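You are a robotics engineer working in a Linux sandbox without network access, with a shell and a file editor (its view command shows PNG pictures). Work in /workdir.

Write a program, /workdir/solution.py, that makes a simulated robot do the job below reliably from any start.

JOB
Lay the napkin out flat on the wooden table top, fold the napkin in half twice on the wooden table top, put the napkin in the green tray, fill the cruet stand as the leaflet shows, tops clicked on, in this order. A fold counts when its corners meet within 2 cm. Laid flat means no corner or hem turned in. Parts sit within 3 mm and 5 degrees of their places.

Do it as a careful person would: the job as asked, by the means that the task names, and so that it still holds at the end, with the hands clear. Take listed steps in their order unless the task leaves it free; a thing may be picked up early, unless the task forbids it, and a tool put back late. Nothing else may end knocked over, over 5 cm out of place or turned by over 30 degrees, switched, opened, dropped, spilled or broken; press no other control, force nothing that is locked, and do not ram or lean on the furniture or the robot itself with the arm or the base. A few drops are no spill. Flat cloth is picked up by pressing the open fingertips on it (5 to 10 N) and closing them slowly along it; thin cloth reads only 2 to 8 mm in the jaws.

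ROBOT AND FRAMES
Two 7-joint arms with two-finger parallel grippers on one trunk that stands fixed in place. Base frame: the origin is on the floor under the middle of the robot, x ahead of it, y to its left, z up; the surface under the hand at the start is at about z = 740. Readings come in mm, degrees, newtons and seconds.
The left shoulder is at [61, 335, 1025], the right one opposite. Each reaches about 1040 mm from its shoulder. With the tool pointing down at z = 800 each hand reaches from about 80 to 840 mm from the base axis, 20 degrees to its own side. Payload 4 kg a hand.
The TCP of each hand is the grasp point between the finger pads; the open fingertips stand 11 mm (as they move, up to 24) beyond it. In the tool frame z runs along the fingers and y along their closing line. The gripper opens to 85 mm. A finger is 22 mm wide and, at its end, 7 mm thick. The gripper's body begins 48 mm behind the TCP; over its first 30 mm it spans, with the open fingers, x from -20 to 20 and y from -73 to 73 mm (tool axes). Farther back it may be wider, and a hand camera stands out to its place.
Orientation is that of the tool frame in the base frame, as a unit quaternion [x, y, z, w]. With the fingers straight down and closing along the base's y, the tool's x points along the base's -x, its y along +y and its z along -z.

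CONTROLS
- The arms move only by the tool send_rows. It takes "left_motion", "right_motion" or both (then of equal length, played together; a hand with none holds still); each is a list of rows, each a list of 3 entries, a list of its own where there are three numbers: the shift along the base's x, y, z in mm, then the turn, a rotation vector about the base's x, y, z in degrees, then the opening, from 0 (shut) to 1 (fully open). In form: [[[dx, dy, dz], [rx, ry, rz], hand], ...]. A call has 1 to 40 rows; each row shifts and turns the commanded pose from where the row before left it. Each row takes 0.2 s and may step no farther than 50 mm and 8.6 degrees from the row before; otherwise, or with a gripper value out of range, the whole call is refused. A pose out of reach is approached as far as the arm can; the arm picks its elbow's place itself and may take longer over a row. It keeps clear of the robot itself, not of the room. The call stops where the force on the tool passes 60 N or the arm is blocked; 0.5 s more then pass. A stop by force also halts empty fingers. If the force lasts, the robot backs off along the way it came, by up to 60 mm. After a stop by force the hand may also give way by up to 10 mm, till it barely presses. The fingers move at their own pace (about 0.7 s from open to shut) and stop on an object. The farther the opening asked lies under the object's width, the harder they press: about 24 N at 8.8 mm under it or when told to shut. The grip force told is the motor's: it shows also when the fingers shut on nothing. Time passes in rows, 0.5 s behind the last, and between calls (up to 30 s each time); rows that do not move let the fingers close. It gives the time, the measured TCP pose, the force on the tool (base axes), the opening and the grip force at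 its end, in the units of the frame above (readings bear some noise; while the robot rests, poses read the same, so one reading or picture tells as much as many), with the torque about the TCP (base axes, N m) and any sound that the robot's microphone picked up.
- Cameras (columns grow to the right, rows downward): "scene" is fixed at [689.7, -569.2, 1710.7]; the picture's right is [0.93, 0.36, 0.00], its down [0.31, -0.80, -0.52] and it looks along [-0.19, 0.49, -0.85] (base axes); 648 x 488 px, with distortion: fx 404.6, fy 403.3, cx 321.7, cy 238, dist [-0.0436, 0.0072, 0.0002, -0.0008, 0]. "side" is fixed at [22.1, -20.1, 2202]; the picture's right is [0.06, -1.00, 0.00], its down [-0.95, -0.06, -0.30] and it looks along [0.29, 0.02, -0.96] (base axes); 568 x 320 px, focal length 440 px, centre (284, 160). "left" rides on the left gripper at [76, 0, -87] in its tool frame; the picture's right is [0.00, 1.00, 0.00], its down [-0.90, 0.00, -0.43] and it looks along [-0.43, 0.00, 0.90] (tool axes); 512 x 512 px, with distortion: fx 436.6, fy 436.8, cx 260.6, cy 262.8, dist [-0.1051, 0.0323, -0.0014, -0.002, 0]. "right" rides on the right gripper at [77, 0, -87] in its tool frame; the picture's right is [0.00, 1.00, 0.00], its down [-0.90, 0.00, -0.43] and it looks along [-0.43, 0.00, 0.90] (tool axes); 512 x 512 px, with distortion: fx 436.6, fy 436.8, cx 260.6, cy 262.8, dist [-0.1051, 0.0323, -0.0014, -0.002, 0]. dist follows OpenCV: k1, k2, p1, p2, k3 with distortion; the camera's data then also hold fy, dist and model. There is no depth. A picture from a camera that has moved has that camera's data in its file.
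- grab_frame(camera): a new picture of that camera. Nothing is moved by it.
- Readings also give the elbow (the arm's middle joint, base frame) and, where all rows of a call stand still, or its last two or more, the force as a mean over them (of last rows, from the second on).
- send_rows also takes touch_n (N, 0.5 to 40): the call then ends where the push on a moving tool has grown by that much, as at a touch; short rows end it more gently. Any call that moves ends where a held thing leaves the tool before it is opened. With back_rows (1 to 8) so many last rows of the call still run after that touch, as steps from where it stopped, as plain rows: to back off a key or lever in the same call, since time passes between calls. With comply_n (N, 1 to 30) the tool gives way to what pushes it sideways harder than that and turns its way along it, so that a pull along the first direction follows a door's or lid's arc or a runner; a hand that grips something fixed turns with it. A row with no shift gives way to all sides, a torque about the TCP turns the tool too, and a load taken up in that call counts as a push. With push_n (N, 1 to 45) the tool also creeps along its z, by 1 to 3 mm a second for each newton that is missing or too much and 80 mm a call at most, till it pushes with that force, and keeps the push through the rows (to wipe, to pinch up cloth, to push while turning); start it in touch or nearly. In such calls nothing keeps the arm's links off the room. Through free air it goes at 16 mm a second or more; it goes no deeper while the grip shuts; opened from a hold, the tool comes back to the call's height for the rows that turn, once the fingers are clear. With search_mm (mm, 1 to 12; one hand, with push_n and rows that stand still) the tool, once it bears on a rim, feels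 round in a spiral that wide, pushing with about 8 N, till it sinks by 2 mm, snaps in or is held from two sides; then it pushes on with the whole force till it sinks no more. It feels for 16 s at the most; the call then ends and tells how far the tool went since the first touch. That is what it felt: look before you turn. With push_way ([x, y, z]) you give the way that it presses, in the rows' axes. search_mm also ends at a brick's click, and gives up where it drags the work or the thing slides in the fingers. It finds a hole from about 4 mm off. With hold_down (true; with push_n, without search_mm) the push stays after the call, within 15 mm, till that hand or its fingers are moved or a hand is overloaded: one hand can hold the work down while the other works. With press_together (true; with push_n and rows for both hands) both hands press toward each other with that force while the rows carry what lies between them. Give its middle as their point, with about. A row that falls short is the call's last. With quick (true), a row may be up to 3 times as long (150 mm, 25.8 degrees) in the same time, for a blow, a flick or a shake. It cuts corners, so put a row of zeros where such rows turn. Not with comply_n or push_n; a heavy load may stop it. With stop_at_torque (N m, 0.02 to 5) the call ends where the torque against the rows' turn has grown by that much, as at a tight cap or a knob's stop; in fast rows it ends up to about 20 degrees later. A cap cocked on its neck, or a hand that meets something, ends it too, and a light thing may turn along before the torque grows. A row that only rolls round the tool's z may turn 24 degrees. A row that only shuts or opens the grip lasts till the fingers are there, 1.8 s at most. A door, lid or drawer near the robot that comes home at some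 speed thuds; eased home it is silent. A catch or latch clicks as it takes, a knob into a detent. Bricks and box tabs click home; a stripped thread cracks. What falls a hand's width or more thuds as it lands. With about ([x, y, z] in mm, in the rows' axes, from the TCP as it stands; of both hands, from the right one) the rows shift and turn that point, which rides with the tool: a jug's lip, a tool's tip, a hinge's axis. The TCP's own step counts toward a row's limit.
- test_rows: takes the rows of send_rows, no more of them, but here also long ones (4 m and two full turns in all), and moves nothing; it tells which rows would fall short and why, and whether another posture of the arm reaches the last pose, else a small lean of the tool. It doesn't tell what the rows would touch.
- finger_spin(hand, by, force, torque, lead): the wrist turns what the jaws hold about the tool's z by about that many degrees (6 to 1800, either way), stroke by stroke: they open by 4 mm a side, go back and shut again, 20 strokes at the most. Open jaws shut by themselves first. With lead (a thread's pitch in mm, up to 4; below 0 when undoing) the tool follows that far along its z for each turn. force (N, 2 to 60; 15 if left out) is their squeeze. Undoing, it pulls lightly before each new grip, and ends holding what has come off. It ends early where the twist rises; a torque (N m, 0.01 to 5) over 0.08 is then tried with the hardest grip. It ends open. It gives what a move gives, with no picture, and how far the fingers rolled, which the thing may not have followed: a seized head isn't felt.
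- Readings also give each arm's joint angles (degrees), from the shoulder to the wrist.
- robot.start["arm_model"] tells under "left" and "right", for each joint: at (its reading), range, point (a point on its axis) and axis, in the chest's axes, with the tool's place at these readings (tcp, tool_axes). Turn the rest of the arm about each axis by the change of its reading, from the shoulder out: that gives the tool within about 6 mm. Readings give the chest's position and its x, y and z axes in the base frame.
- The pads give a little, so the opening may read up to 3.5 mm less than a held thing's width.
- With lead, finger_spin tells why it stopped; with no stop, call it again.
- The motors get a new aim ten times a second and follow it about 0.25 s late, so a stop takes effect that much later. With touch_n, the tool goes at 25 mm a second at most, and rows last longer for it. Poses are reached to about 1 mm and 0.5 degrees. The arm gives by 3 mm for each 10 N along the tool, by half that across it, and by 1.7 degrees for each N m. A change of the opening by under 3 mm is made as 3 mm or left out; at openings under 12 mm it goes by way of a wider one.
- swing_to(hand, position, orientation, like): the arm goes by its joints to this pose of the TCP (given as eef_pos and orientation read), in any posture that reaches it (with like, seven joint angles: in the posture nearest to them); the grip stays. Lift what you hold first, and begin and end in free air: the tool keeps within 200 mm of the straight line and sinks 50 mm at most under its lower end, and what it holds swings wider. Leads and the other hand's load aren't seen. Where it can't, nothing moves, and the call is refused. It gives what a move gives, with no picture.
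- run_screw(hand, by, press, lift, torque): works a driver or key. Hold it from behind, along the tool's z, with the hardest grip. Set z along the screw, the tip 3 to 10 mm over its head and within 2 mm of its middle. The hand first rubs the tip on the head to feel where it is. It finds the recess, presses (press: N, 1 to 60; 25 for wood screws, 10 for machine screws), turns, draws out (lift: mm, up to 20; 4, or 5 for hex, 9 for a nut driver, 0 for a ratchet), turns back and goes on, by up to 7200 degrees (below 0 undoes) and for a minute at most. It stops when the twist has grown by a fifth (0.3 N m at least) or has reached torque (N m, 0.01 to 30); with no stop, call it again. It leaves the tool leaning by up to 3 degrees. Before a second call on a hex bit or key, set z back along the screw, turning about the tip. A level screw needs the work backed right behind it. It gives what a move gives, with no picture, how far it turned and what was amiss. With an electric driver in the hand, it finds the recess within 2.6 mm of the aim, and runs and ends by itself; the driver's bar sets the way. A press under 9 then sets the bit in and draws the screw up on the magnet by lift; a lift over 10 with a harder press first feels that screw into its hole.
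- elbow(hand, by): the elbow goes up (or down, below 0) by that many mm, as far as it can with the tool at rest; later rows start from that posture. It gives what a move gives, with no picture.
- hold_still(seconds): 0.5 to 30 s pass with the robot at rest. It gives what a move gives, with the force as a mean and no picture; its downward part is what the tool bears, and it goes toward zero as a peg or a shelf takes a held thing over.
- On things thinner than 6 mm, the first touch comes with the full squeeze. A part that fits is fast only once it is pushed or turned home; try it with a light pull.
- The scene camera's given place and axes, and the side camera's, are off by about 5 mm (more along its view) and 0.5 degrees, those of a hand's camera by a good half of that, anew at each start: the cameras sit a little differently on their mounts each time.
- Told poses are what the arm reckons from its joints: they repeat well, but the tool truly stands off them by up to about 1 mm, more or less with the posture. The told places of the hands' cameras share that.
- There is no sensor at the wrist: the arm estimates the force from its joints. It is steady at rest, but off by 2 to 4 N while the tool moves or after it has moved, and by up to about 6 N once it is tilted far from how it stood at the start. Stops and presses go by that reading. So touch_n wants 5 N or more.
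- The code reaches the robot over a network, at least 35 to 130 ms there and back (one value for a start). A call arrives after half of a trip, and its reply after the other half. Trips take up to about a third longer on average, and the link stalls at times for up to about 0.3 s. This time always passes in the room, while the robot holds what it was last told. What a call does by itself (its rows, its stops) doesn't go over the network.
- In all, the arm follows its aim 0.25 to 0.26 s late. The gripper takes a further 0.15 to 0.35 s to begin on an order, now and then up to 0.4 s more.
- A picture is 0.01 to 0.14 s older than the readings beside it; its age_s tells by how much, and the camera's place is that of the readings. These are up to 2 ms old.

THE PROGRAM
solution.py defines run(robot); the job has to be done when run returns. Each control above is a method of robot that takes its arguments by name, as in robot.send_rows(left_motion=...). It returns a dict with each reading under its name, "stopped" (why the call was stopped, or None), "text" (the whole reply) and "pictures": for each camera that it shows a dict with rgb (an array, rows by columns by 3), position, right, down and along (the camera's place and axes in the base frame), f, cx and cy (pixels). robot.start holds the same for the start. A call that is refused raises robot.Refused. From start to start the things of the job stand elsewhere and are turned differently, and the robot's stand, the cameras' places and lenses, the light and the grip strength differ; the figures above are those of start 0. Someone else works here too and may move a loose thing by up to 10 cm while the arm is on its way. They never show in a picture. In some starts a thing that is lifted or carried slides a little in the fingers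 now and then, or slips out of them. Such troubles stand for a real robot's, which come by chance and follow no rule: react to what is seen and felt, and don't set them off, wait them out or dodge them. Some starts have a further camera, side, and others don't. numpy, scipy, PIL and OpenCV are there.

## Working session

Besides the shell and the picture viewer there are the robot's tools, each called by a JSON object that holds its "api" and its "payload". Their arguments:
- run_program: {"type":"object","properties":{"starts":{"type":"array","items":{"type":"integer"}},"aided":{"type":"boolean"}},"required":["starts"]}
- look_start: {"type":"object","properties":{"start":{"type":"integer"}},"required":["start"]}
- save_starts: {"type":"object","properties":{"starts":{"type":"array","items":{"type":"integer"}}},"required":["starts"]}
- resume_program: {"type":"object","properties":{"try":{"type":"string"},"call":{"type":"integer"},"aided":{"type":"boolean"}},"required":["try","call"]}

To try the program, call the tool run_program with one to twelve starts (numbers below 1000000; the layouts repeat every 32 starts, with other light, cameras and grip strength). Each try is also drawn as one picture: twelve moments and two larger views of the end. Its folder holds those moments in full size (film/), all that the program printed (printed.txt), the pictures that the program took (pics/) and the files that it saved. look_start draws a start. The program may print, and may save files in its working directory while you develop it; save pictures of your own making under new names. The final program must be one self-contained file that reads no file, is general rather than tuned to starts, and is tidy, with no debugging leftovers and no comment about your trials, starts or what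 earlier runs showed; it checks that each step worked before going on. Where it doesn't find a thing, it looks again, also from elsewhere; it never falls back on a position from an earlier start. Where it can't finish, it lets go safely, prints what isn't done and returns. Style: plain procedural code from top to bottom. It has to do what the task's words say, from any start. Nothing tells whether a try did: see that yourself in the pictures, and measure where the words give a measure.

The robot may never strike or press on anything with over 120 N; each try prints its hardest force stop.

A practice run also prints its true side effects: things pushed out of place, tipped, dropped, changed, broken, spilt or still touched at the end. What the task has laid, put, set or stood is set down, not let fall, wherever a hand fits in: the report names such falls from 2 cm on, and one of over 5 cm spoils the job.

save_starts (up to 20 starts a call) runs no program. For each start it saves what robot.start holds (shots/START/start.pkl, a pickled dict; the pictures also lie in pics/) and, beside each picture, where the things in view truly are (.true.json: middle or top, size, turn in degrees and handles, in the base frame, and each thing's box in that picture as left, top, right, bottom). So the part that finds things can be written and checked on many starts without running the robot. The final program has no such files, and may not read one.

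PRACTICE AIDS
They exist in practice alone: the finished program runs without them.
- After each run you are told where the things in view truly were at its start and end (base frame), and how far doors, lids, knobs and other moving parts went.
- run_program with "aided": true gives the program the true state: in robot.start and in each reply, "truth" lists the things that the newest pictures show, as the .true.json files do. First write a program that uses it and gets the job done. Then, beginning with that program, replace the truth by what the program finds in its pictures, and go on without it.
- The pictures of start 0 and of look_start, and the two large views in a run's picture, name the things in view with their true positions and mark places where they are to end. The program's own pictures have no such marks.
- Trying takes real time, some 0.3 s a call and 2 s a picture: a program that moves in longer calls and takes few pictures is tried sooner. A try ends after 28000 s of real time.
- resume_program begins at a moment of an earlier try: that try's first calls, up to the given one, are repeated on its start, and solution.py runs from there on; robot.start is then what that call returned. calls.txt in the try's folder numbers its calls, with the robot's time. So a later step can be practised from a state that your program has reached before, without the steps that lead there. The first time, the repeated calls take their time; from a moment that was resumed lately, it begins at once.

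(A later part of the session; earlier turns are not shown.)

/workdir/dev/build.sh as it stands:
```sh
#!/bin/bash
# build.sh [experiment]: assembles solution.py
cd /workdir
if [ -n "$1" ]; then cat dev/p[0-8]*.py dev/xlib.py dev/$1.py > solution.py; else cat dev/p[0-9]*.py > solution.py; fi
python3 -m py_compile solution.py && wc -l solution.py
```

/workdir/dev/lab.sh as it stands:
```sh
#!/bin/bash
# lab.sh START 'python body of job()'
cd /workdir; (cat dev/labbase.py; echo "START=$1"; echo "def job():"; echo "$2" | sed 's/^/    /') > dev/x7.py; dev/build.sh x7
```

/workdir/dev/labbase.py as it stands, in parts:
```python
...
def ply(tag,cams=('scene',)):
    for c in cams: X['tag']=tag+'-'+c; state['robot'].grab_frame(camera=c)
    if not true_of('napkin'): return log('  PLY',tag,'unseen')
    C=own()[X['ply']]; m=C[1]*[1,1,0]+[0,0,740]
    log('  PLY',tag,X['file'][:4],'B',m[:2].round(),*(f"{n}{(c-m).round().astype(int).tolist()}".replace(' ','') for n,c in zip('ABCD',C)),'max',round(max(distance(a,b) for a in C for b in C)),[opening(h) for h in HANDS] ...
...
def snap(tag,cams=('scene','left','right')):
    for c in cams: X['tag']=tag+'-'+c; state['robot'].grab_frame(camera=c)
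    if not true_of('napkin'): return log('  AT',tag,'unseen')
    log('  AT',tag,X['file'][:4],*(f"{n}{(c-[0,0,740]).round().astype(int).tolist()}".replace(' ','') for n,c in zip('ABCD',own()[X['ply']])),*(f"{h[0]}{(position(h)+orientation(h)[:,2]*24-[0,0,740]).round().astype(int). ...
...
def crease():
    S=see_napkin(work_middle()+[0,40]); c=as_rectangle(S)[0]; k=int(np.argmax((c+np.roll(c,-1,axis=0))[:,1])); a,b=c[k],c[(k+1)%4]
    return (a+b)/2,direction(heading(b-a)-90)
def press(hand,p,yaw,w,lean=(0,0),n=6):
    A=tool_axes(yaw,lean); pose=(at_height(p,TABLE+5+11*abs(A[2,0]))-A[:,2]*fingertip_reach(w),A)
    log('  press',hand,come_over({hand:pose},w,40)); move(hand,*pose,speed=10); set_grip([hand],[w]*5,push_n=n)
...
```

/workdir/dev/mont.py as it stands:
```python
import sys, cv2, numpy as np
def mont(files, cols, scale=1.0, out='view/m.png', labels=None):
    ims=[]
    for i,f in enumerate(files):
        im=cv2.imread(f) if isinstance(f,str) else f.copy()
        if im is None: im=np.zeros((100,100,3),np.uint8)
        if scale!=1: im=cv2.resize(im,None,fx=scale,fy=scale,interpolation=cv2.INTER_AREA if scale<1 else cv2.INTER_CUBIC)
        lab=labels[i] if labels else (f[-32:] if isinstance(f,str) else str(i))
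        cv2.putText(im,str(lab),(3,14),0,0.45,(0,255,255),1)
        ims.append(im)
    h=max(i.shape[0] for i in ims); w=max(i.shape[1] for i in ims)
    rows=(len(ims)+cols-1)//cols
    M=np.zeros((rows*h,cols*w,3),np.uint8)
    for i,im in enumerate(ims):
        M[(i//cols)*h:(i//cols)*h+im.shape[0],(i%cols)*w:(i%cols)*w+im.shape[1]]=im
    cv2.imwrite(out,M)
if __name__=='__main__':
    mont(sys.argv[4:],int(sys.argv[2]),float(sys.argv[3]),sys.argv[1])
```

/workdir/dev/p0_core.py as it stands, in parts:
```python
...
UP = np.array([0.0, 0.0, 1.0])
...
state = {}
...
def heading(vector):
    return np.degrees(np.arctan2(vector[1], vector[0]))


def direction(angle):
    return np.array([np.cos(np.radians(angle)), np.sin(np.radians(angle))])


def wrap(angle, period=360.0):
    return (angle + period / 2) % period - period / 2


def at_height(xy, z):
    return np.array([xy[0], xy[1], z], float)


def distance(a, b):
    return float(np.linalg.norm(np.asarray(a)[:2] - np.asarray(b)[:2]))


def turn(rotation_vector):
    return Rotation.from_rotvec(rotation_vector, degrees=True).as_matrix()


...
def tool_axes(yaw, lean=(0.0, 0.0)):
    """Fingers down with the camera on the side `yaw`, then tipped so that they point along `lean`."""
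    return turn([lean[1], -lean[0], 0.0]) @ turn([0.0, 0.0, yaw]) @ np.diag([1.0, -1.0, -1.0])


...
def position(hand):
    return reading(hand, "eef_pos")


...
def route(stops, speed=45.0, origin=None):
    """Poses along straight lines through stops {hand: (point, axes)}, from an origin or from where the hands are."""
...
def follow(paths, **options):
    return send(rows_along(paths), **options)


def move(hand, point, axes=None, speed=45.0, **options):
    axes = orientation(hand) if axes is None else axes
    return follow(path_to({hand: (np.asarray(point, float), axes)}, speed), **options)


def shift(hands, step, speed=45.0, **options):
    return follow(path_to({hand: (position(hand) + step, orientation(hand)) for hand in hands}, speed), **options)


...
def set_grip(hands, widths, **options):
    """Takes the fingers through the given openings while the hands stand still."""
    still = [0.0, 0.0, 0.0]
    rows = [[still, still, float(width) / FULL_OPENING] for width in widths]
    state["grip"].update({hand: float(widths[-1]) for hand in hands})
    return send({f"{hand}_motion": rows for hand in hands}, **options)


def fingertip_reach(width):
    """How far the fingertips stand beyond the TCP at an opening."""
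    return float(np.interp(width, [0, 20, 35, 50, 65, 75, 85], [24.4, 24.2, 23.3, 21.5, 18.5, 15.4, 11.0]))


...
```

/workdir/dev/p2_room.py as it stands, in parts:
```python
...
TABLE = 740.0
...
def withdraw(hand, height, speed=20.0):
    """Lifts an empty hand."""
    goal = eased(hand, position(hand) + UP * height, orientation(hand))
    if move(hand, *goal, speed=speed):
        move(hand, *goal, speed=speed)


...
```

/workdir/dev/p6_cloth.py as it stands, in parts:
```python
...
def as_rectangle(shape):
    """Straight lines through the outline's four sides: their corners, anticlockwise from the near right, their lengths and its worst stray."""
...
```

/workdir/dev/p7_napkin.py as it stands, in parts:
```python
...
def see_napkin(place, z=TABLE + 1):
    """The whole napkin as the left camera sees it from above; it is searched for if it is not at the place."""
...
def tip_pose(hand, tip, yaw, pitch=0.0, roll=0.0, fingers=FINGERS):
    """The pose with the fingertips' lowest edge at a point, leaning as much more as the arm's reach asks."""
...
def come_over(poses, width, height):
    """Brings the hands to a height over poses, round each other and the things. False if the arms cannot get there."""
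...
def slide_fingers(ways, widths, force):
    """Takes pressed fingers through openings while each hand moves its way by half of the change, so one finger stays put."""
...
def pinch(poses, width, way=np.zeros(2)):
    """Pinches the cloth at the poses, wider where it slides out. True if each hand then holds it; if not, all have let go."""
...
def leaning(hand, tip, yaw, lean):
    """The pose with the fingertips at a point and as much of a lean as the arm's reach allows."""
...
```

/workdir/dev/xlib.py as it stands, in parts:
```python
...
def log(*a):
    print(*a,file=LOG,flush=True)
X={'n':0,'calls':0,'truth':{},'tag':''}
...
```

{"api": "resume_program", "payload": {"try": "055_start149", "call": 141, "aided": true}}

```text
start 149: the program ran to its end; ended at 276 s after 24 calls; force stops 0; side effects: none; picture: runs/077_start149/film.png
truly, at the start (base frame, mm): napkin middle [448.0, -28.0, 754.0], its own corners [[425.0, 10.0, 741.0], [473.0, 49.0, 769.0], [588.0, -18.0, 741.0], [373.0, -118.0, 741.0]], 34% lying open; wooden table top top [685.0, -185.0, 740.0], turned -90.0 degrees; napkin tray top [458.0, 308.0, 745.0], turned -88.0 degrees; cruet stand middle [450.0, -285.0, 761.0], turned -90.0 degrees; oil cruet middle [557.0, -149.0, 794.0], turned -166.0 degrees; vinegar cruet middle [580.0, -523.0, 794.0], turned -85.0 degrees; cheese shaker middle [644.0, -231.0, 784.0], turned 170.0 degrees; chili shaker middle [562.0, -319.0, 784.0], turned 56.0 degrees; pourer middle [503.0, -527.0, 753.0], turned 74.0 degrees; pourer middle [440.0, -530.0, 753.0], turned 68.0 degrees; shaker top middle [549.0, -422.0, 756.0], turned 5.0 degrees; shaker top middle [764.0, -344.0, 748.0], turned -21.0 degrees; white serving board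 middle [525.0, -325.0, 744.0], turned -90.0 degrees; green tray middle [458.0, 308.0, 751.0], turned -88.0 degrees
truly, at the end (base frame, mm): napkin middle [454.0, 301.0, 748.0], its own corners [[530.0, 223.0, 747.0], [531.0, 222.0, 746.0], [525.0, 233.0, 749.0], [516.0, 222.0, 748.0]], 26% lying open; wooden table top top [685.0, -185.0, 740.0], turned -90.0 degrees; napkin tray top [458.0, 308.0, 745.0], turned -88.0 degrees; cruet stand middle [450.0, -285.0, 761.0], turned -90.0 degrees; oil cruet middle [653.0, -319.0, 802.0], turned -166.0 degrees; vinegar cruet middle [580.0, -523.0, 794.0], turned -85.0 degrees; cheese shaker middle [638.0, -407.0, 784.0], turned 169.0 degrees; chili shaker middle [562.0, -319.0, 784.0], turned 56.0 degrees; pourer middle [503.0, -527.0, 753.0], turned 74.0 degrees; pourer middle [440.0, -530.0, 753.0], turned 68.0 degrees; shaker top middle [549.0, -422.0, 756.0], turned 5.0 degrees; shaker top middle [764.0, -344.0, 748.0], turned -21.0 degrees; white serving board middle [525.0, -325.0, 744.0], turned -90.0 degrees; green tray middle [458.0, 308.0, 751.0], turned -88.0 degrees
  SEE n001.png 0.26 gap 8 st4 sides [162. 156. 161. 163.] z [2. 1. 4. 3.] top 754.0 mid [466.  72.]
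  PLY start x002 B [543.  -6.] A[-4,2,3] B[0,0,4] C[2,2,1] D[4,0,2] max 8 [85.2, 85.2]
  pinch 80 l yaw -91 lean 0 o4.8
  AT pinched x003 A[536,0,3] B[546,13,4] C[544,0,1] D[545,-2,2] l[465,143,11]o4.8 r[480,-430,285]o85.2 gap 444 c11
  AT sled x005 A[519,111,3] B[529,125,3] C[530,110,1] D[530,109,2] l[462,248,60]o4.8 r[480,-430,285]o85.2 gap 494 c14
  AT down x006 A[517,225,8] B[528,242,8] C[531,222,6] D[531,224,7] l[456,376,14]o4.8 r[480,-430,285]o85.2 gap 670 c16
  SEE n007.png 0.26 gap 15 st13 sides [173. 164. 159. 160.] z [7. 6. 9. 8.] top 766.0 mid [447. 302.]
  PLY TRAY x008 B [525. 233.] A[-9,-11,8] B[0,0,9] C[6,-11,6] D[5,-10,7] max 15 [85.2, 85.2]
DONE job t276 real 118
```

```bash
cd /workdir; R=runs/077_start149; python3 dev/mont.py view/a.png 3 0.9 $R/n001.png $R/x00[3-6]*.png $R/n007.png
```

```text
(no output)
```

View /workdir/view/a.png

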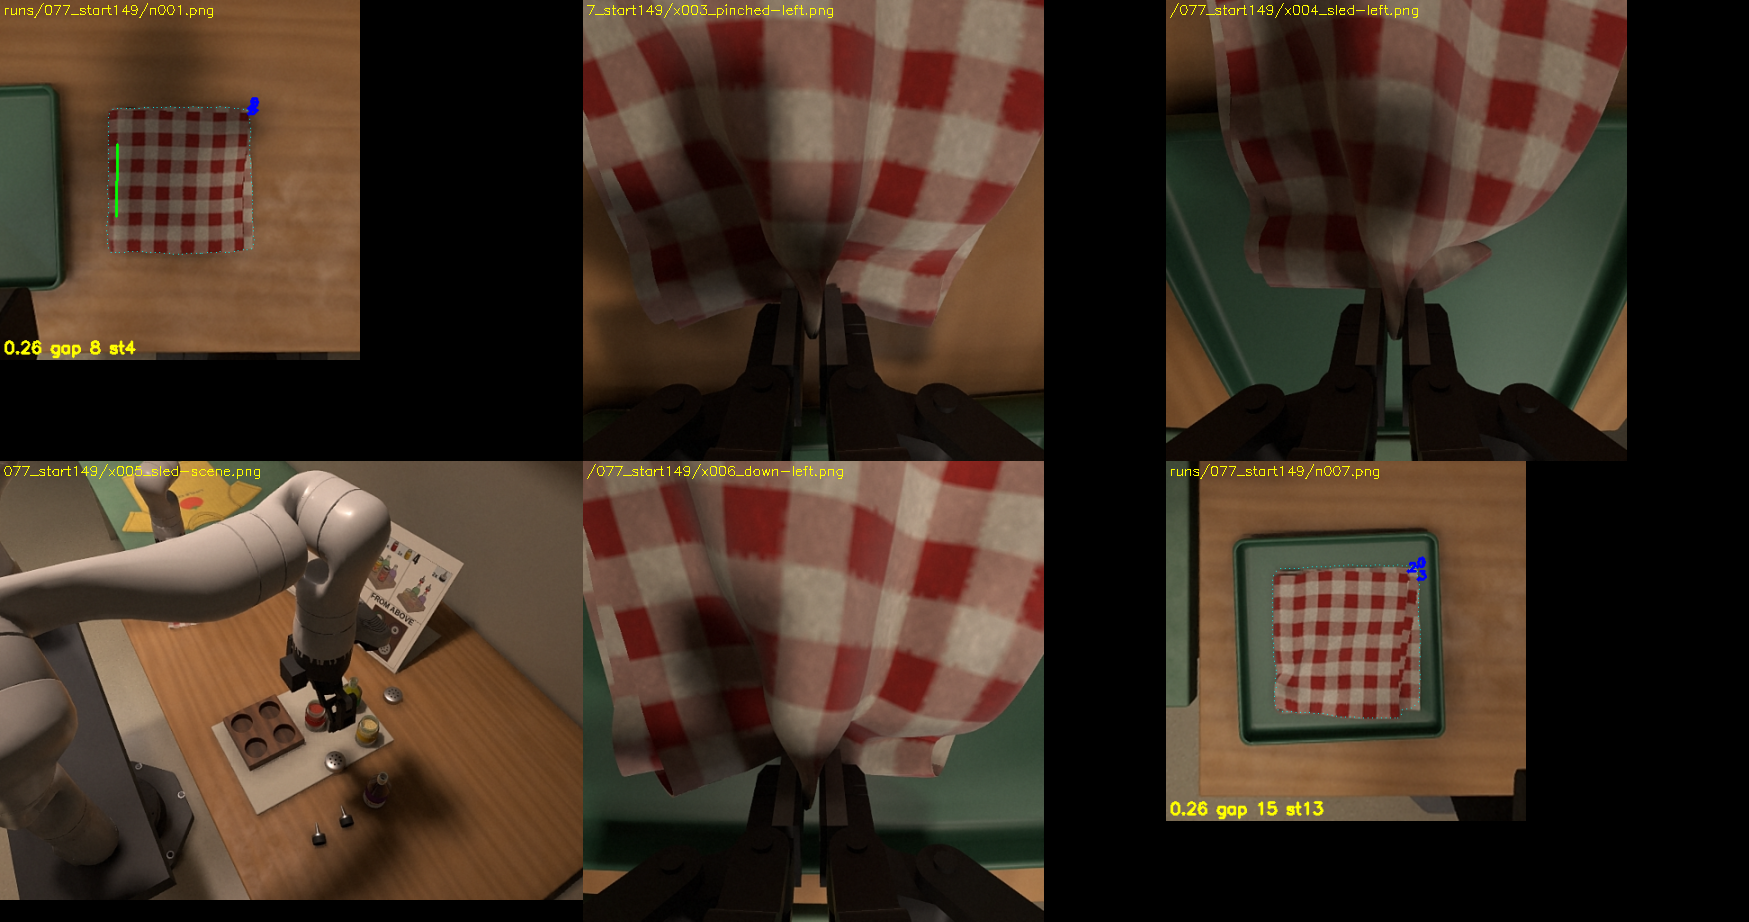

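```bash
cd /workdir
cat >> dev/labbase.py <<'E'
def to_diagonal():
    m,d=crease(); T=state['tray']; ahead=wrap(T['yaw'],90)+122; goal=T['foot'][:2]-direction(ahead)*275
    press('left',m-d*80,0,85); move('left',at_height(goal,position('left')[2]),tool_axes(ahead-45-heading(d)),speed=12,push_n=6); shift(['left'],UP*60,25); log('call',X['calls'])
def corner_carry(first,inset,w,skew=0,z=60,back=0,reopen=True,goal=None):
    T=state['tray']; sq=wrap(T['yaw'],90); S=see_napkin(T['foot'][:2]-direction(sq+122)*275); ply('start'); c=as_rectangle(S)[0]
    P=min(c,key=lambda q:distance(q,T['foot'])); ahead=heading(P-c.mean(0)); u=direction(ahead-135-skew); v=direction(ahead+135)
    p=P+v*inset+u*(first+w); yaw=heading(u)-90
    pinch({'left':tip_pose('left',at_height(p-u*w/2,TABLE+3),yaw,fingers=fingertip_reach(w))},w,u); snap('pinched',('left',))
    turned=sq+131-ahead; end=T['foot'][:2]+(turn([0,0,turned])@at_height(p-c.mean(0),0))[:2]+direction(sq+135)*8
    Q=lambda s,z,l: {'left':leaning('left',at_height(p+(end-p)*s,TABLE+z),yaw+turned*s,-direction(ahead)*l)}
    follow(route([Q(.06,z-15,back/2),Q(.2,z,back),Q(.45,z,back)],14)); snap('sled',('left',))
    follow(route([Q(.72,z,back)],14)); snap('rim',('left',))
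    follow(route([Q(1,12,0)],14)); snap('down',('left',))
    if reopen: set_grip(['left'],[0]*3,push_n=5); slide_fingers({'left':-direction(heading(u)+turned)},np.linspace(13,w,5),5)
    else: set_grip(['left'],[13,25])
    withdraw('left',80); see_napkin(T['foot'][:2],TABLE+9); ply('TRAY')
E
dev/lab.sh 149 'to_diagonal(); corner_carry(6,10,60)'
```

```text
2389 solution.py
```

{"api": "resume_program", "payload": {"try": "055_start149", "call": 141, "aided": true}}

```text
start 149: the program ran to its end; ended at 283 s after 34 calls; force stops 0; side effects: none; picture: runs/078_start149/film.png
truly, at the start (base frame, mm): napkin middle [448.0, -28.0, 754.0], its own corners [[425.0, 10.0, 741.0], [473.0, 49.0, 769.0], [588.0, -18.0, 741.0], [373.0, -118.0, 741.0]], 34% lying open; wooden table top top [685.0, -185.0, 740.0], turned -90.0 degrees; napkin tray top [458.0, 308.0, 745.0], turned -88.0 degrees; cruet stand middle [450.0, -285.0, 761.0], turned -90.0 degrees; oil cruet middle [557.0, -149.0, 794.0], turned -166.0 degrees; vinegar cruet middle [580.0, -523.0, 794.0], turned -85.0 degrees; cheese shaker middle [644.0, -231.0, 784.0], turned 170.0 degrees; chili shaker middle [562.0, -319.0, 784.0], turned 56.0 degrees; pourer middle [503.0, -527.0, 753.0], turned 74.0 degrees; pourer middle [440.0, -530.0, 753.0], turned 68.0 degrees; shaker top middle [549.0, -422.0, 756.0], turned 5.0 degrees; shaker top middle [764.0, -344.0, 748.0], turned -21.0 degrees; white serving board middle [525.0, -325.0, 744.0], turned -90.0 degrees; green tray middle [458.0, 308.0, 751.0], turned -88.0 degrees
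truly, at the end (base frame, mm): napkin middle [475.0, 309.0, 750.0], its own corners [[547.0, 225.0, 746.0], [550.0, 230.0, 746.0], [534.0, 245.0, 749.0], [535.0, 225.0, 748.0]], 25% lying open; wooden table top top [685.0, -185.0, 740.0], turned -90.0 degrees; napkin tray top [458.0, 308.0, 745.0], turned -88.0 degrees; cruet stand middle [450.0, -285.0, 761.0], turned -90.0 degrees; oil cruet middle [653.0, -319.0, 802.0], turned -166.0 degrees; vinegar cruet middle [580.0, -523.0, 794.0], turned -85.0 degrees; cheese shaker middle [638.0, -407.0, 784.0], turned 169.0 degrees; chili shaker middle [562.0, -319.0, 784.0], turned 56.0 degrees; pourer middle [503.0, -527.0, 753.0], turned 74.0 degrees; pourer middle [440.0, -530.0, 753.0], turned 68.0 degrees; shaker top middle [549.0, -422.0, 756.0], turned 5.0 degrees; shaker top middle [764.0, -344.0, 748.0], turned -21.0 degrees; white serving board middle [525.0, -325.0, 744.0], turned -90.0 degrees; green tray middle [458.0, 308.0, 751.0], turned -88.0 degrees
  SEE n001.png 0.26 gap 8 st4 sides [162. 156. 161. 163.] z [2. 1. 4. 3.] top 754.0 mid [466.  72.]
  press left True
call 9
  SEE n002.png 0.27 gap 8 st4 sides [161. 157. 159. 159.] z [2. 1. 4. 3.] top 759.0 mid [613.  78.]
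  PLY start x003 B [673. -12.] A[-3,2,3] B[0,0,4] C[3,1,1] D[4,-2,2] max 8 [85.2, 85.2]
  pinch 60 l yaw -100 lean 0 o2.4
  AT pinched x004 A[666,-12,3] B[672,-12,3] C[673,-14,1] D[673,-17,2] l[611,147,6]o2.4 r[480,-430,285]o85.2 gap 464 c20
  AT sled x005 A[603,108,3] B[605,116,4] C[613,107,1] D[613,104,2] l[535,254,60]o2.4 r[480,-430,285]o85.2 gap 544 c22
  AT rim x006 A[577,173,3] B[577,182,15] C[589,175,1] D[587,170,1] l[490,316,59]o2.4 r[480,-430,285]o85.2 gap 603 c24
  AT down x007 A[533,221,8] B[533,241,9] C[549,226,6] D[546,221,6] l[442,383,12]o2.4 r[480,-430,285]o85.2 gap 676 c26
  SEE n008.png 0.25 gap 24 st11 sides [172. 164. 154. 148.] z [6. 6. 9. 8.] top 783.0 mid [471. 310.]
  PLY TRAY x009 B [534. 245.] A[1,-20,8] B[0,0,9] C[16,-15,6] D[13,-20,6] max 24 [85.2, 85.2]
DONE job t283 real 180
```

```bash
cd /workdir; R=runs/078_start149; python3 dev/mont.py view/a.png 3 0.9 $R/n002.png $R/x00[4-7]*.png $R/n008.png
```

```text
(no output)
```

View /workdir/view/a.png

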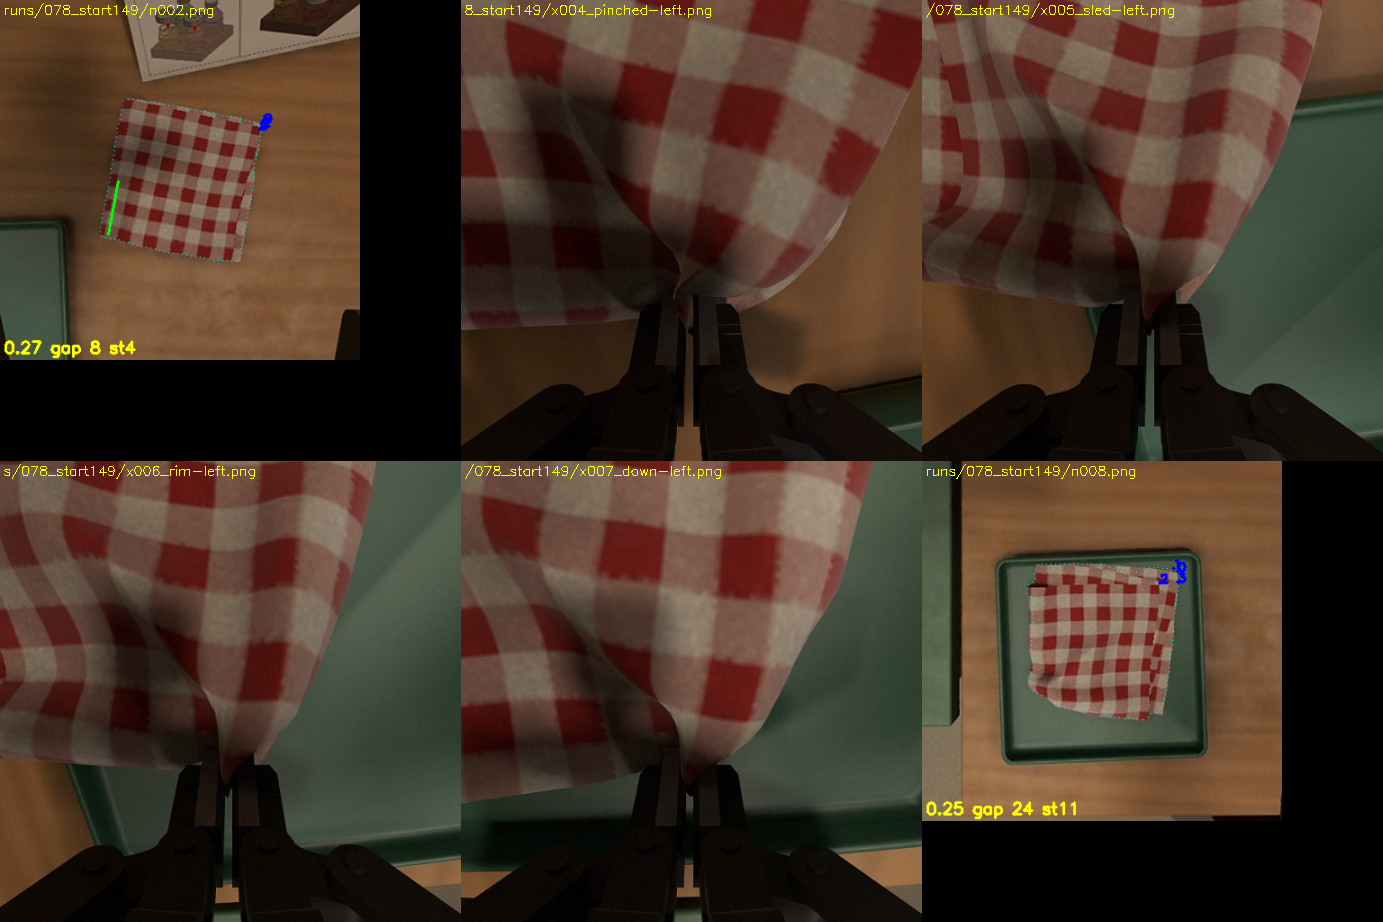

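```bash
cd /workdir
cat >> dev/labbase.py <<'E'
def along2(off,inset,w,still=1.0,pitch=12,z=75):
    m,d=crease(); ply('start'); side=direction(heading(d)+90); p0=m-d*inset+side*off; T=state['tray']; a=wrap(T['yaw'],90)+90
    ok=pinch({'left':tip_pose('left',at_height(p0,TABLE+3),heading(d)-180,fingers=fingertip_reach(w))},w,-side*still); snap('pinched',('left',))
    off-=still*w/2; p=m-d*inset+side*off; end=T['foot'][:2]+direction(a)*(78-inset)+direction(a+90)*off
    P=lambda s,z,l: {'left':leaning('left',at_height(p+(end-p)*s,TABLE+z),heading(d)-180+(a-heading(d))*s,d*l)}
    follow(route([P(.07,z-20,pitch/2),P(.18,z,pitch),P(.45,z,pitch)],14)); snap('sled',('left',))
    follow(route([P(.7,z,pitch),P(1,12,0)],14)); snap('down',('left',))
    set_grip(['left'],[0]*3,push_n=5); slide_fingers({'left':direction(a+90)*still},np.linspace(13,w,6),5)
    withdraw('left',80); see_napkin(T['foot'][:2],TABLE+9); ply('TRAY')
E
dev/lab.sh 149 'along2(18,10,80)'
```

```text
2398 solution.py
```

{"api": "resume_program", "payload": {"try": "055_start149", "call": 141, "aided": true}}

```text
start 149: the program ran to its end; ended at 269 s after 23 calls; force stops 0; side effects: none; picture: runs/079_start149/film.png
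truly, at the start (base frame, mm): napkin middle [448.0, -28.0, 754.0], its own corners [[425.0, 10.0, 741.0], [473.0, 49.0, 769.0], [588.0, -18.0, 741.0], [373.0, -118.0, 741.0]], 34% lying open; wooden table top top [685.0, -185.0, 740.0], turned -90.0 degrees; napkin tray top [458.0, 308.0, 745.0], turned -88.0 degrees; cruet stand middle [450.0, -285.0, 761.0], turned -90.0 degrees; oil cruet middle [557.0, -149.0, 794.0], turned -166.0 degrees; vinegar cruet middle [580.0, -523.0, 794.0], turned -85.0 degrees; cheese shaker middle [644.0, -231.0, 784.0], turned 170.0 degrees; chili shaker middle [562.0, -319.0, 784.0], turned 56.0 degrees; pourer middle [503.0, -527.0, 753.0], turned 74.0 degrees; pourer middle [440.0, -530.0, 753.0], turned 68.0 degrees; shaker top middle [549.0, -422.0, 756.0], turned 5.0 degrees; shaker top middle [764.0, -344.0, 748.0], turned -21.0 degrees; white serving board middle [525.0, -325.0, 744.0], turned -90.0 degrees; green tray middle [458.0, 308.0, 751.0], turned -88.0 degrees
truly, at the end (base frame, mm): napkin middle [474.0, 300.0, 748.0], its own corners [[551.0, 223.0, 747.0], [552.0, 221.0, 746.0], [549.0, 237.0, 748.0], [539.0, 220.0, 747.0]], 26% lying open; wooden table top top [685.0, -185.0, 740.0], turned -90.0 degrees; napkin tray top [458.0, 308.0, 745.0], turned -88.0 degrees; cruet stand middle [450.0, -285.0, 761.0], turned -90.0 degrees; oil cruet middle [653.0, -319.0, 802.0], turned -166.0 degrees; vinegar cruet middle [580.0, -523.0, 794.0], turned -85.0 degrees; cheese shaker middle [638.0, -407.0, 784.0], turned 169.0 degrees; chili shaker middle [562.0, -319.0, 784.0], turned 56.0 degrees; pourer middle [503.0, -527.0, 753.0], turned 74.0 degrees; pourer middle [440.0, -530.0, 753.0], turned 68.0 degrees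; shaker top middle [549.0, -422.0, 756.0], turned 5.0 degrees; shaker top middle [764.0, -344.0, 748.0], turned -21.0 degrees; white serving board middle [525.0, -325.0, 744.0], turned -90.0 degrees; green tray middle [458.0, 308.0, 751.0], turned -88.0 degrees
  SEE n001.png 0.26 gap 8 st3 sides [162. 157. 161. 162.] z [2. 1. 4. 3.] top 754.0 mid [466.  72.]
  PLY start x002 B [543.  -6.] A[-4,2,3] B[0,0,4] C[2,2,1] D[4,0,2] max 8 [85.2, 85.2]
  pinch 80 l yaw -90 lean 0 o2.8
  AT pinched x003 A[552,-9,3] B[563,2,3] C[558,-9,1] D[559,-12,2] l[488,142,4]o2.8 r[480,-430,285]o85.2 gap 445 c11
  AT sled x004 A[536,113,3] B[546,126,2] C[544,113,1] D[544,111,2] l[483,248,75]o2.8 r[480,-430,285]o85.2 gap 491 c13
  AT down x005 A[538,216,8] B[551,234,8] C[549,215,6] D[549,216,7] l[477,377,12]o2.8 r[480,-430,285]o85.2 gap 670 c15
  SEE n006.png 0.26 gap 20 st9 sides [170. 163. 163. 155.] z [7. 6. 8. 7.] top 767.0 mid [469. 302.]
  PLY TRAY x007 B [549. 237.] A[-10,-17,7] B[0,0,8] C[3,-16,6] D[2,-14,7] max 20 [85.2, 85.2]
DONE job t269 real 121
```

```bash
cd /workdir; R=runs/079_start149; python3 dev/mont.py view/a.png 4 0.8 $R/x00[3-5]*.png $R/n006.png
```

```text
(no output)
```

View /workdir/view/a.png

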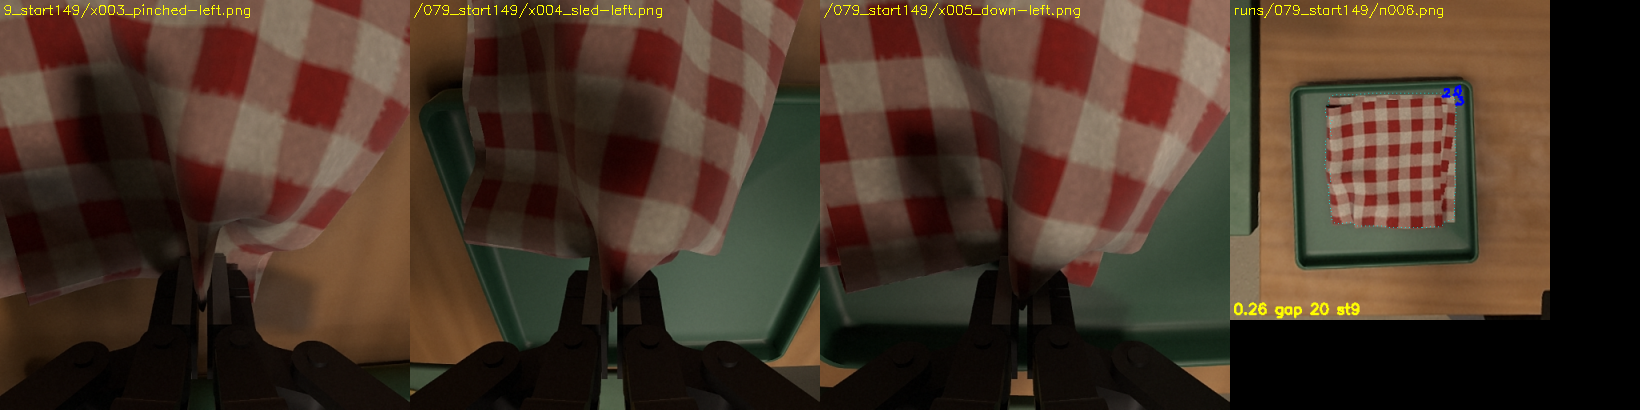

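```bash
cd /workdir; grep -v "^    c" runs/060_*/log.txt | cut -c1-220 | head -70; grep -v "^    c" runs/059_*/log.txt | cut -c1-200 | tail -12; sed -n '/^def job/,$p' runs/060_*/solution.py; sed -n '/^def job/,$p' runs/059_*/solution.py
```

```text
85 0 150 0/20:B10 0/35:Bup 0/50:Bup 30/20:B10 30/35:B20 30/50:B35 60/20:B10 60/35:B20 60/50:B35 90/20:B10 90/35:B20 90/50:B35
85 0 165 0/20:B10 0/35:Bup 0/50:Bup 30/20:B10 30/35:B20 30/50:B35 60/20:B10 60/35:B20 60/50:B35 90/20:B10 90/35:B20 90/50:B35
85 0 180 0/20:B10 0/35:Bup 0/50:Bup 30/20:B10 30/35:B20 30/50:B35 60/20:B10 60/35:B20 60/50:B35 90/20:B-50 90/35:B-35 90/50:B-15
85 0 195 0/20:B10 0/35:Bup 0/50:Bup 30/20:B10 30/35:B20 30/50:B35 60/20:B10 60/35:B20 60/50:B30 90/20:ok 90/35:ok 90/50:ok
40 0 150 0/20:B10 0/35:Bup 0/50:Bup 30/20:B10 30/35:B15 30/50:B25 60/20:B10 60/35:B15 60/50:B25 90/20:B10 90/35:B15 90/50:B25
40 0 165 0/20:B10 0/35:Bup 0/50:Bup 30/20:B10 30/35:B15 30/50:B25 60/20:B10 60/35:B15 60/50:B25 90/20:B10 90/35:B15 90/50:B25
40 0 180 0/20:B10 0/35:Bup 0/50:Bup 30/20:B10 30/35:B15 30/50:B25 60/20:B10 60/35:B15 60/50:B25 90/20:B-50 90/35:B-35 90/50:B-20
40 0 195 0/20:B5 0/35:Bup 0/50:Bup 30/20:B5 30/35:B10 30/50:B20 60/20:B-25 60/35:B-5 60/50:B10 90/20:ok 90/35:ok 90/50:ok
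40 80 150 0/20:B10 0/35:Bup 0/50:Bup 30/20:B10 30/35:Bup 30/50:Bup 60/20:B10 60/35:B15 60/50:B25 90/20:B10 90/35:B15 90/50:B25
40 80 165 0/20:B10 0/35:B15 0/50:Bup 30/20:B10 30/35:Bup 30/50:Bup 60/20:B10 60/35:B15 60/50:B25 90/20:B10 90/35:B15 90/50:B25
40 80 180 0/20:B10 0/35:B15 0/50:Bup 30/20:B10 30/35:B15 30/50:Bup 60/20:B10 60/35:B15 60/50:B25 90/20:B-50 90/35:B-35 90/50:B-20
40 80 195 0/20:B5 0/35:B15 0/50:Bup 30/20:B5 30/35:B10 30/50:Bup 60/20:B-25 60/35:B-5 60/50:B10 90/20:ok 90/35:ok 90/50:ok
DONE job t261 real 204
  AT gripped x008 A[255,25,36] B[254,22,39] C[259,19,38] D[258,20,38] l[271,52,8]o2.8 r[480,-430,286]o85.2 gap 307 c78
[[-8.0, -1.0, -41.0], [-8.0, -1.0, -46.0], [-2.0, 1.0, -46.0], [-4.0, 0.0, -46.0]]
  AT hang x010 A[366,128,282] B[367,128,287] C[368,124,289] D[368,125,289] l[371,122,242]o2.8 r[480,-430,286]o85.2 gap 409 c81
[[-8.0, -1.0, -40.0], [-7.0, -1.0, -45.0], [-3.0, 1.0, -47.0], [-4.0, 0.0, -47.0]]
  AT lay0.3 x012 A[419,276,195] B[421,277,199] C[423,274,202] D[422,275,201] l[415,261,157]o2.8 r[480,-430,286]o85.2 gap 583 c85
  AT lay0.7 x014 A[479,342,116] B[481,344,119] C[484,342,123] D[483,342,122] l[470,322,81]o2.8 r[480,-430,286]o85.2 gap 683 c88
  AT lay1 x016 A[526,390,48] B[528,392,51] C[532,390,55] D[531,391,54] l[513,366,18]o2.8 r[480,-430,286]o85.2 gap 766 c91
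  SEE n017.png 0.22 gap 8 st14 sides [149. 121. 159. 174.] z [ 9. 11.  6.  7.] top 782.0 mid [493. 313.]
  PLY TRAY x018 B [550. 404.] A[-5,-5,7] B[0,0,6] C[0,-8,11] D[-1,-4,9] max 8 [85.2, 85.2]
  MEET False 0.22 gap 8 st14 [4, 6, 6] [[549, 400, 9], [550, 396, 11], [550, 404, 6], [545, 399, 7]]
False False
DONE job t310 real 375
def job():
    import re
    rest("right")
    p=view_from("left",np.array([230.,20]),400,0.0)
    def lowest(x,y,th,ln,flip=0):
        first=route([{'left':at_tip([x,y,800],th-90+flip,direction(th)*ln)}],60)['left']
        L=first[::-(len(first)//14+1)][::-1]; n=len(L); L+=[at_tip([x,y,z],th-90+flip,direction(th)*ln) for z in range(770,684,-5)]
        t=state['robot'].r.test_rows(**rows_along({'left':L}))['text']
        if 'fall short' not in t: return 'ok'
        r=int(re.search(r'row (\d+)',t).group(1)); w='B' if 'body' in t else 'A' if 'other arm' in t else 'J'
        return w+(str(770-5*(r-n-2)-740) if r>n else 'up')
    for w in (85,40):
        set_grip(['left'],[w])
        for y in ((0,) if w==85 else (0,80)):
          for x in (150,165,180,195):
            log(w,y,x,*(f"{th}/{ln}:{lowest(x,y,th,ln)}" for th in (0,30,60,90) for ln in (20,35,50)))
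def job():
    rest("right")
    s=see_napkin(np.array([466.,73])); ply("start")
    c=as_rectangle(s)[0]; mid=c.mean(0); theta=45; edge=285
    corner=np.array([edge-43.,20]); goal=corner+direction(theta)*distance(c[1],mid); angle=wrap(theta-heading(mid-c[1]))
    start,end=(tip_pose("left",at_height(p,TABLE+14),y,fingers=11) for p,y in((mid,-angle),(goal,0)))
    come_over({"left":start},85,20); move("left",*start,speed=10); set_grip(["left"],[85]*6,push_n=5)
    move("left",at_height(end[0],position("left")[2]),end[1],speed=12,push_n=5); shift(["left"],UP*60,25)
    view_from("left",corner+[30,40],400,0.0); snap("over",("scene",))
    for dx in (0,-100):
      for y in (-60,20,100,180):
        log(dx,y,*(f"{th}/{ln}:{'ok' if in_reach(route([{'left':at_tip([edge-18+dx,y,900],th-90,direction(th)*ln)},{'left':at_tip([edge-18+dx,y,715],th-90,direction(th)*ln)}])) else 'NO'}" for th in (45,70,90) for ln in (35,50)))
    th,ln=75,48; d=direction(th); A=tool_axes(th-90,d*ln); w=70
    low=at_height(corner+[24,32],TABLE+4); n=A[:,1]*np.sign(A[2,1])
    def pose(lowtip,w): return lowtip+n*w/2-A[:,2]*fingertip_reach(w),A
    state["grip"]["left"]=w
    p0=low-UP*(w*n[2]-6)
    log("travel",travel("left",*pose(p0-at_height(d*45,-90),w)))
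    follow(route([{"left":pose(p0-at_height(d*45,0),w)},{"left":pose(p0,w)}],14)); snap("under",("scene","left"))
    for k in (56,42,28,14,0):
        state["grip"]["left"]=k; follow({"left":[pose(low-UP*max(k*n[2]-6,0),k)]*2})
    set_grip(["left"],[0,0]); snap("gripped",("scene","left")); log([intool("left",k) for k in range(4)])
    t=tip("left"); T=state["tray"]["foot"][:2]; e=direction(47)
    follow(route([{"left":at_tip(t+[10,10,90],th-90,d*30)},{"left":leaning("left",t+[100,70,235],-43,e*0)}],20)); snap("hang",("scene","left")); log([intool("left",k) for k in range(4)])
    follow(route([{"left":tip_pose("left",at_height(T-e*125,TABLE+235),-43)}],25))
    for a,b in ((0,.3),(.4,.7),(.8,1)):
        follow(route([{"left":leaning("left",at_height(T+e*(-125+205*u),TABLE+16+178*(1-u**1.3)),-43,-e*(10+30*u))} for u in np.arange(a,b+.01,.1)],14)); snap(f"lay{b}",("scene","left"))
    set_grip(["left"],[8,14]); move("left",position("left")-orientation("left")[:,2]*38,speed=10); clear_off(["left"])
    s=see_napkin(T,TABLE+9); ply("TRAY"); log(corners_meet(s,2),in_tray(s))
```

```bash
cd /workdir; cat >> dev/labbase.py <<'E'
def loose_first():
    m,d=crease(); T=state['tray']; ahead=wrap(T['yaw'],90)+122; goal=T['foot'][:2]-direction(ahead)*275; turn_by=ahead-(heading(d)-135)
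    press('left',m-d*80,-turn_by+60,85); move('left',at_height(goal,position('left')[2]),tool_axes(60),speed=12,push_n=6); shift(['left'],UP*60,25); log('call',X['calls'])
def loose_carry(first,w,shut,z=80,back=0,comb=12):
    T=state['tray']; sq=wrap(T['yaw'],90); S=see_napkin(T['foot'][:2]-direction(sq+122)*275); ply('start'); c=as_rectangle(S)[0]
    L=min(c,key=lambda q:distance(q,T['foot'])); ahead=heading(L-c.mean(0)); u=direction(ahead); p=L-u*(first+w); yaw=ahead-90
    pose=tip_pose('left',at_height(p+u*w/2,TABLE+3),yaw,fingers=fingertip_reach(w)); come_over({'left':pose},w,50); move('left',*pose,speed=8)
    set_grip(['left'],[w]*5,push_n=8); slide_fingers({'left':-u},list(np.linspace(w,shut,9)[1:])+[shut],7); snap('pinched',('left',))
    p=p+u*shut/2; turned=sq+135-ahead; end=T['foot'][:2]+(turn([0,0,turned])@at_height(p-c.mean(0),0))[:2]+direction(sq+135)*4; e=direction(sq+135)
    Q=lambda s,z,l,b=0: {'left':leaning('left',at_height(p+(end-p)*s-e*b,TABLE+z),yaw+turned*s,-direction(ahead)*l)}
    follow(route([Q(.04,z-30,back/2)],14)); snap('lifted',('left',))
    follow(route([Q(.15,z,back),Q(.5,z,back)],14)); snap('sled',('left',))
    follow(route([Q(.8,z,back),Q(1,40,0,-comb),Q(1,13,0)],14)); snap('down',('left',))
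    set_grip(['left'],[shut]*3,push_n=6); slide_fingers({'left':e},np.linspace(shut+9,w,8),6); snap('opened',('left',))
    withdraw('left',80); see_napkin(T['foot'][:2],TABLE+9); ply('TRAY')
E
dev/lab.sh 149 'loose_first(); loose_carry(28,85,7)'
```

```text
2413 solution.py
```

{"api": "resume_program", "payload": {"try": "055_start149", "call": 141, "aided": true}}

```text
start 149: the program ran to its end; ended at 287 s after 34 calls; force stops 0; side effects: none; picture: runs/080_start149/film.png
truly, at the start (base frame, mm): napkin middle [448.0, -28.0, 754.0], its own corners [[425.0, 10.0, 741.0], [473.0, 49.0, 769.0], [588.0, -18.0, 741.0], [373.0, -118.0, 741.0]], 34% lying open; wooden table top top [685.0, -185.0, 740.0], turned -90.0 degrees; napkin tray top [458.0, 308.0, 745.0], turned -88.0 degrees; cruet stand middle [450.0, -285.0, 761.0], turned -90.0 degrees; oil cruet middle [557.0, -149.0, 794.0], turned -166.0 degrees; vinegar cruet middle [580.0, -523.0, 794.0], turned -85.0 degrees; cheese shaker middle [644.0, -231.0, 784.0], turned 170.0 degrees; chili shaker middle [562.0, -319.0, 784.0], turned 56.0 degrees; pourer middle [503.0, -527.0, 753.0], turned 74.0 degrees; pourer middle [440.0, -530.0, 753.0], turned 68.0 degrees; shaker top middle [549.0, -422.0, 756.0], turned 5.0 degrees; shaker top middle [764.0, -344.0, 748.0], turned -21.0 degrees; white serving board middle [525.0, -325.0, 744.0], turned -90.0 degrees; green tray middle [458.0, 308.0, 751.0], turned -88.0 degrees
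truly, at the end (base frame, mm): napkin middle [475.0, 288.0, 756.0], its own corners [[473.0, 300.0, 746.0], [530.0, 231.0, 748.0], [435.0, 349.0, 746.0], [434.0, 346.0, 746.0]], 24% lying open; wooden table top top [685.0, -185.0, 740.0], turned -90.0 degrees; napkin tray top [458.0, 308.0, 745.0], turned -88.0 degrees; cruet stand middle [450.0, -285.0, 761.0], turned -90.0 degrees; oil cruet middle [653.0, -319.0, 802.0], turned -166.0 degrees; vinegar cruet middle [580.0, -523.0, 794.0], turned -85.0 degrees; cheese shaker middle [638.0, -407.0, 784.0], turned 169.0 degrees; chili shaker middle [562.0, -319.0, 784.0], turned 56.0 degrees; pourer middle [503.0, -527.0, 753.0], turned 74.0 degrees; pourer middle [440.0, -530.0, 753.0], turned 68.0 degrees; shaker top middle [549.0, -422.0, 756.0], turned 5.0 degrees; shaker top middle [764.0, -344.0, 748.0], turned -21.0 degrees; white serving board middle [525.0, -325.0, 744.0], turned -90.0 degrees; green tray middle [458.0, 308.0, 751.0], turned -88.0 degrees
  SEE n001.png 0.26 gap 8 st4 sides [162. 157. 160. 162.] z [2. 1. 4. 3.] top 754.0 mid [466.  72.]
  press left True
call 9
  SEE n002.png 0.26 gap 7 st5 sides [163. 154. 160. 160.] z [2. 1. 4. 3.] top 754.0 mid [606.  84.]
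  PLY start x003 B [552. 172.] A[3,-3,3] B[0,0,4] C[-1,0,1] D[-2,2,2] max 7 [85.2, 85.2]
  AT pinched x004 A[598,104,1] B[596,103,2] C[594,107,0] D[593,109,1] l[606,86,3]o10.4 r[479,-430,285]o85.2 gap 428 c19
  AT lifted x005 A[599,105,21] B[595,107,24] C[591,110,1] D[597,107,4] l[596,96,44]o9.6 r[480,-430,285]o85.2 gap 434 c21
  AT sled x006 A[531,208,57] B[527,208,60] C[567,165,0] D[532,208,35] l[530,199,81]o9.6 r[480,-430,285]o85.2 gap 526 c23
  AT down x007 A[446,335,6] B[444,331,12] C[531,231,8] D[470,301,5] l[453,312,13]o9.6 r[480,-430,285]o85.2 gap 637 c25
  AT opened x008 A[434,346,6] B[435,349,6] C[530,231,8] D[473,300,6] l[424,339,7]o85.2 r[480,-430,285]o85.2 gap 665 c28
  SEE n009.png 0.24  st30 sides [175. 156. 150. 159.] z [6. 8. 6. 6.] top 808.0 mid [467. 293.]
  PLY TRAY x010 B [435. 349.] A[-1,-3,6] B[0,0,6] C[95,-118,8] D[38,-49,6] max 151 [85.2, 85.2]
DONE job t287 real 177
```

```bash
cd /workdir; R=runs/080_start149; python3 dev/mont.py view/a.png 3 0.9 $R/x00[4-8]*.png $R/n009.png
```

```text
(no output)
```

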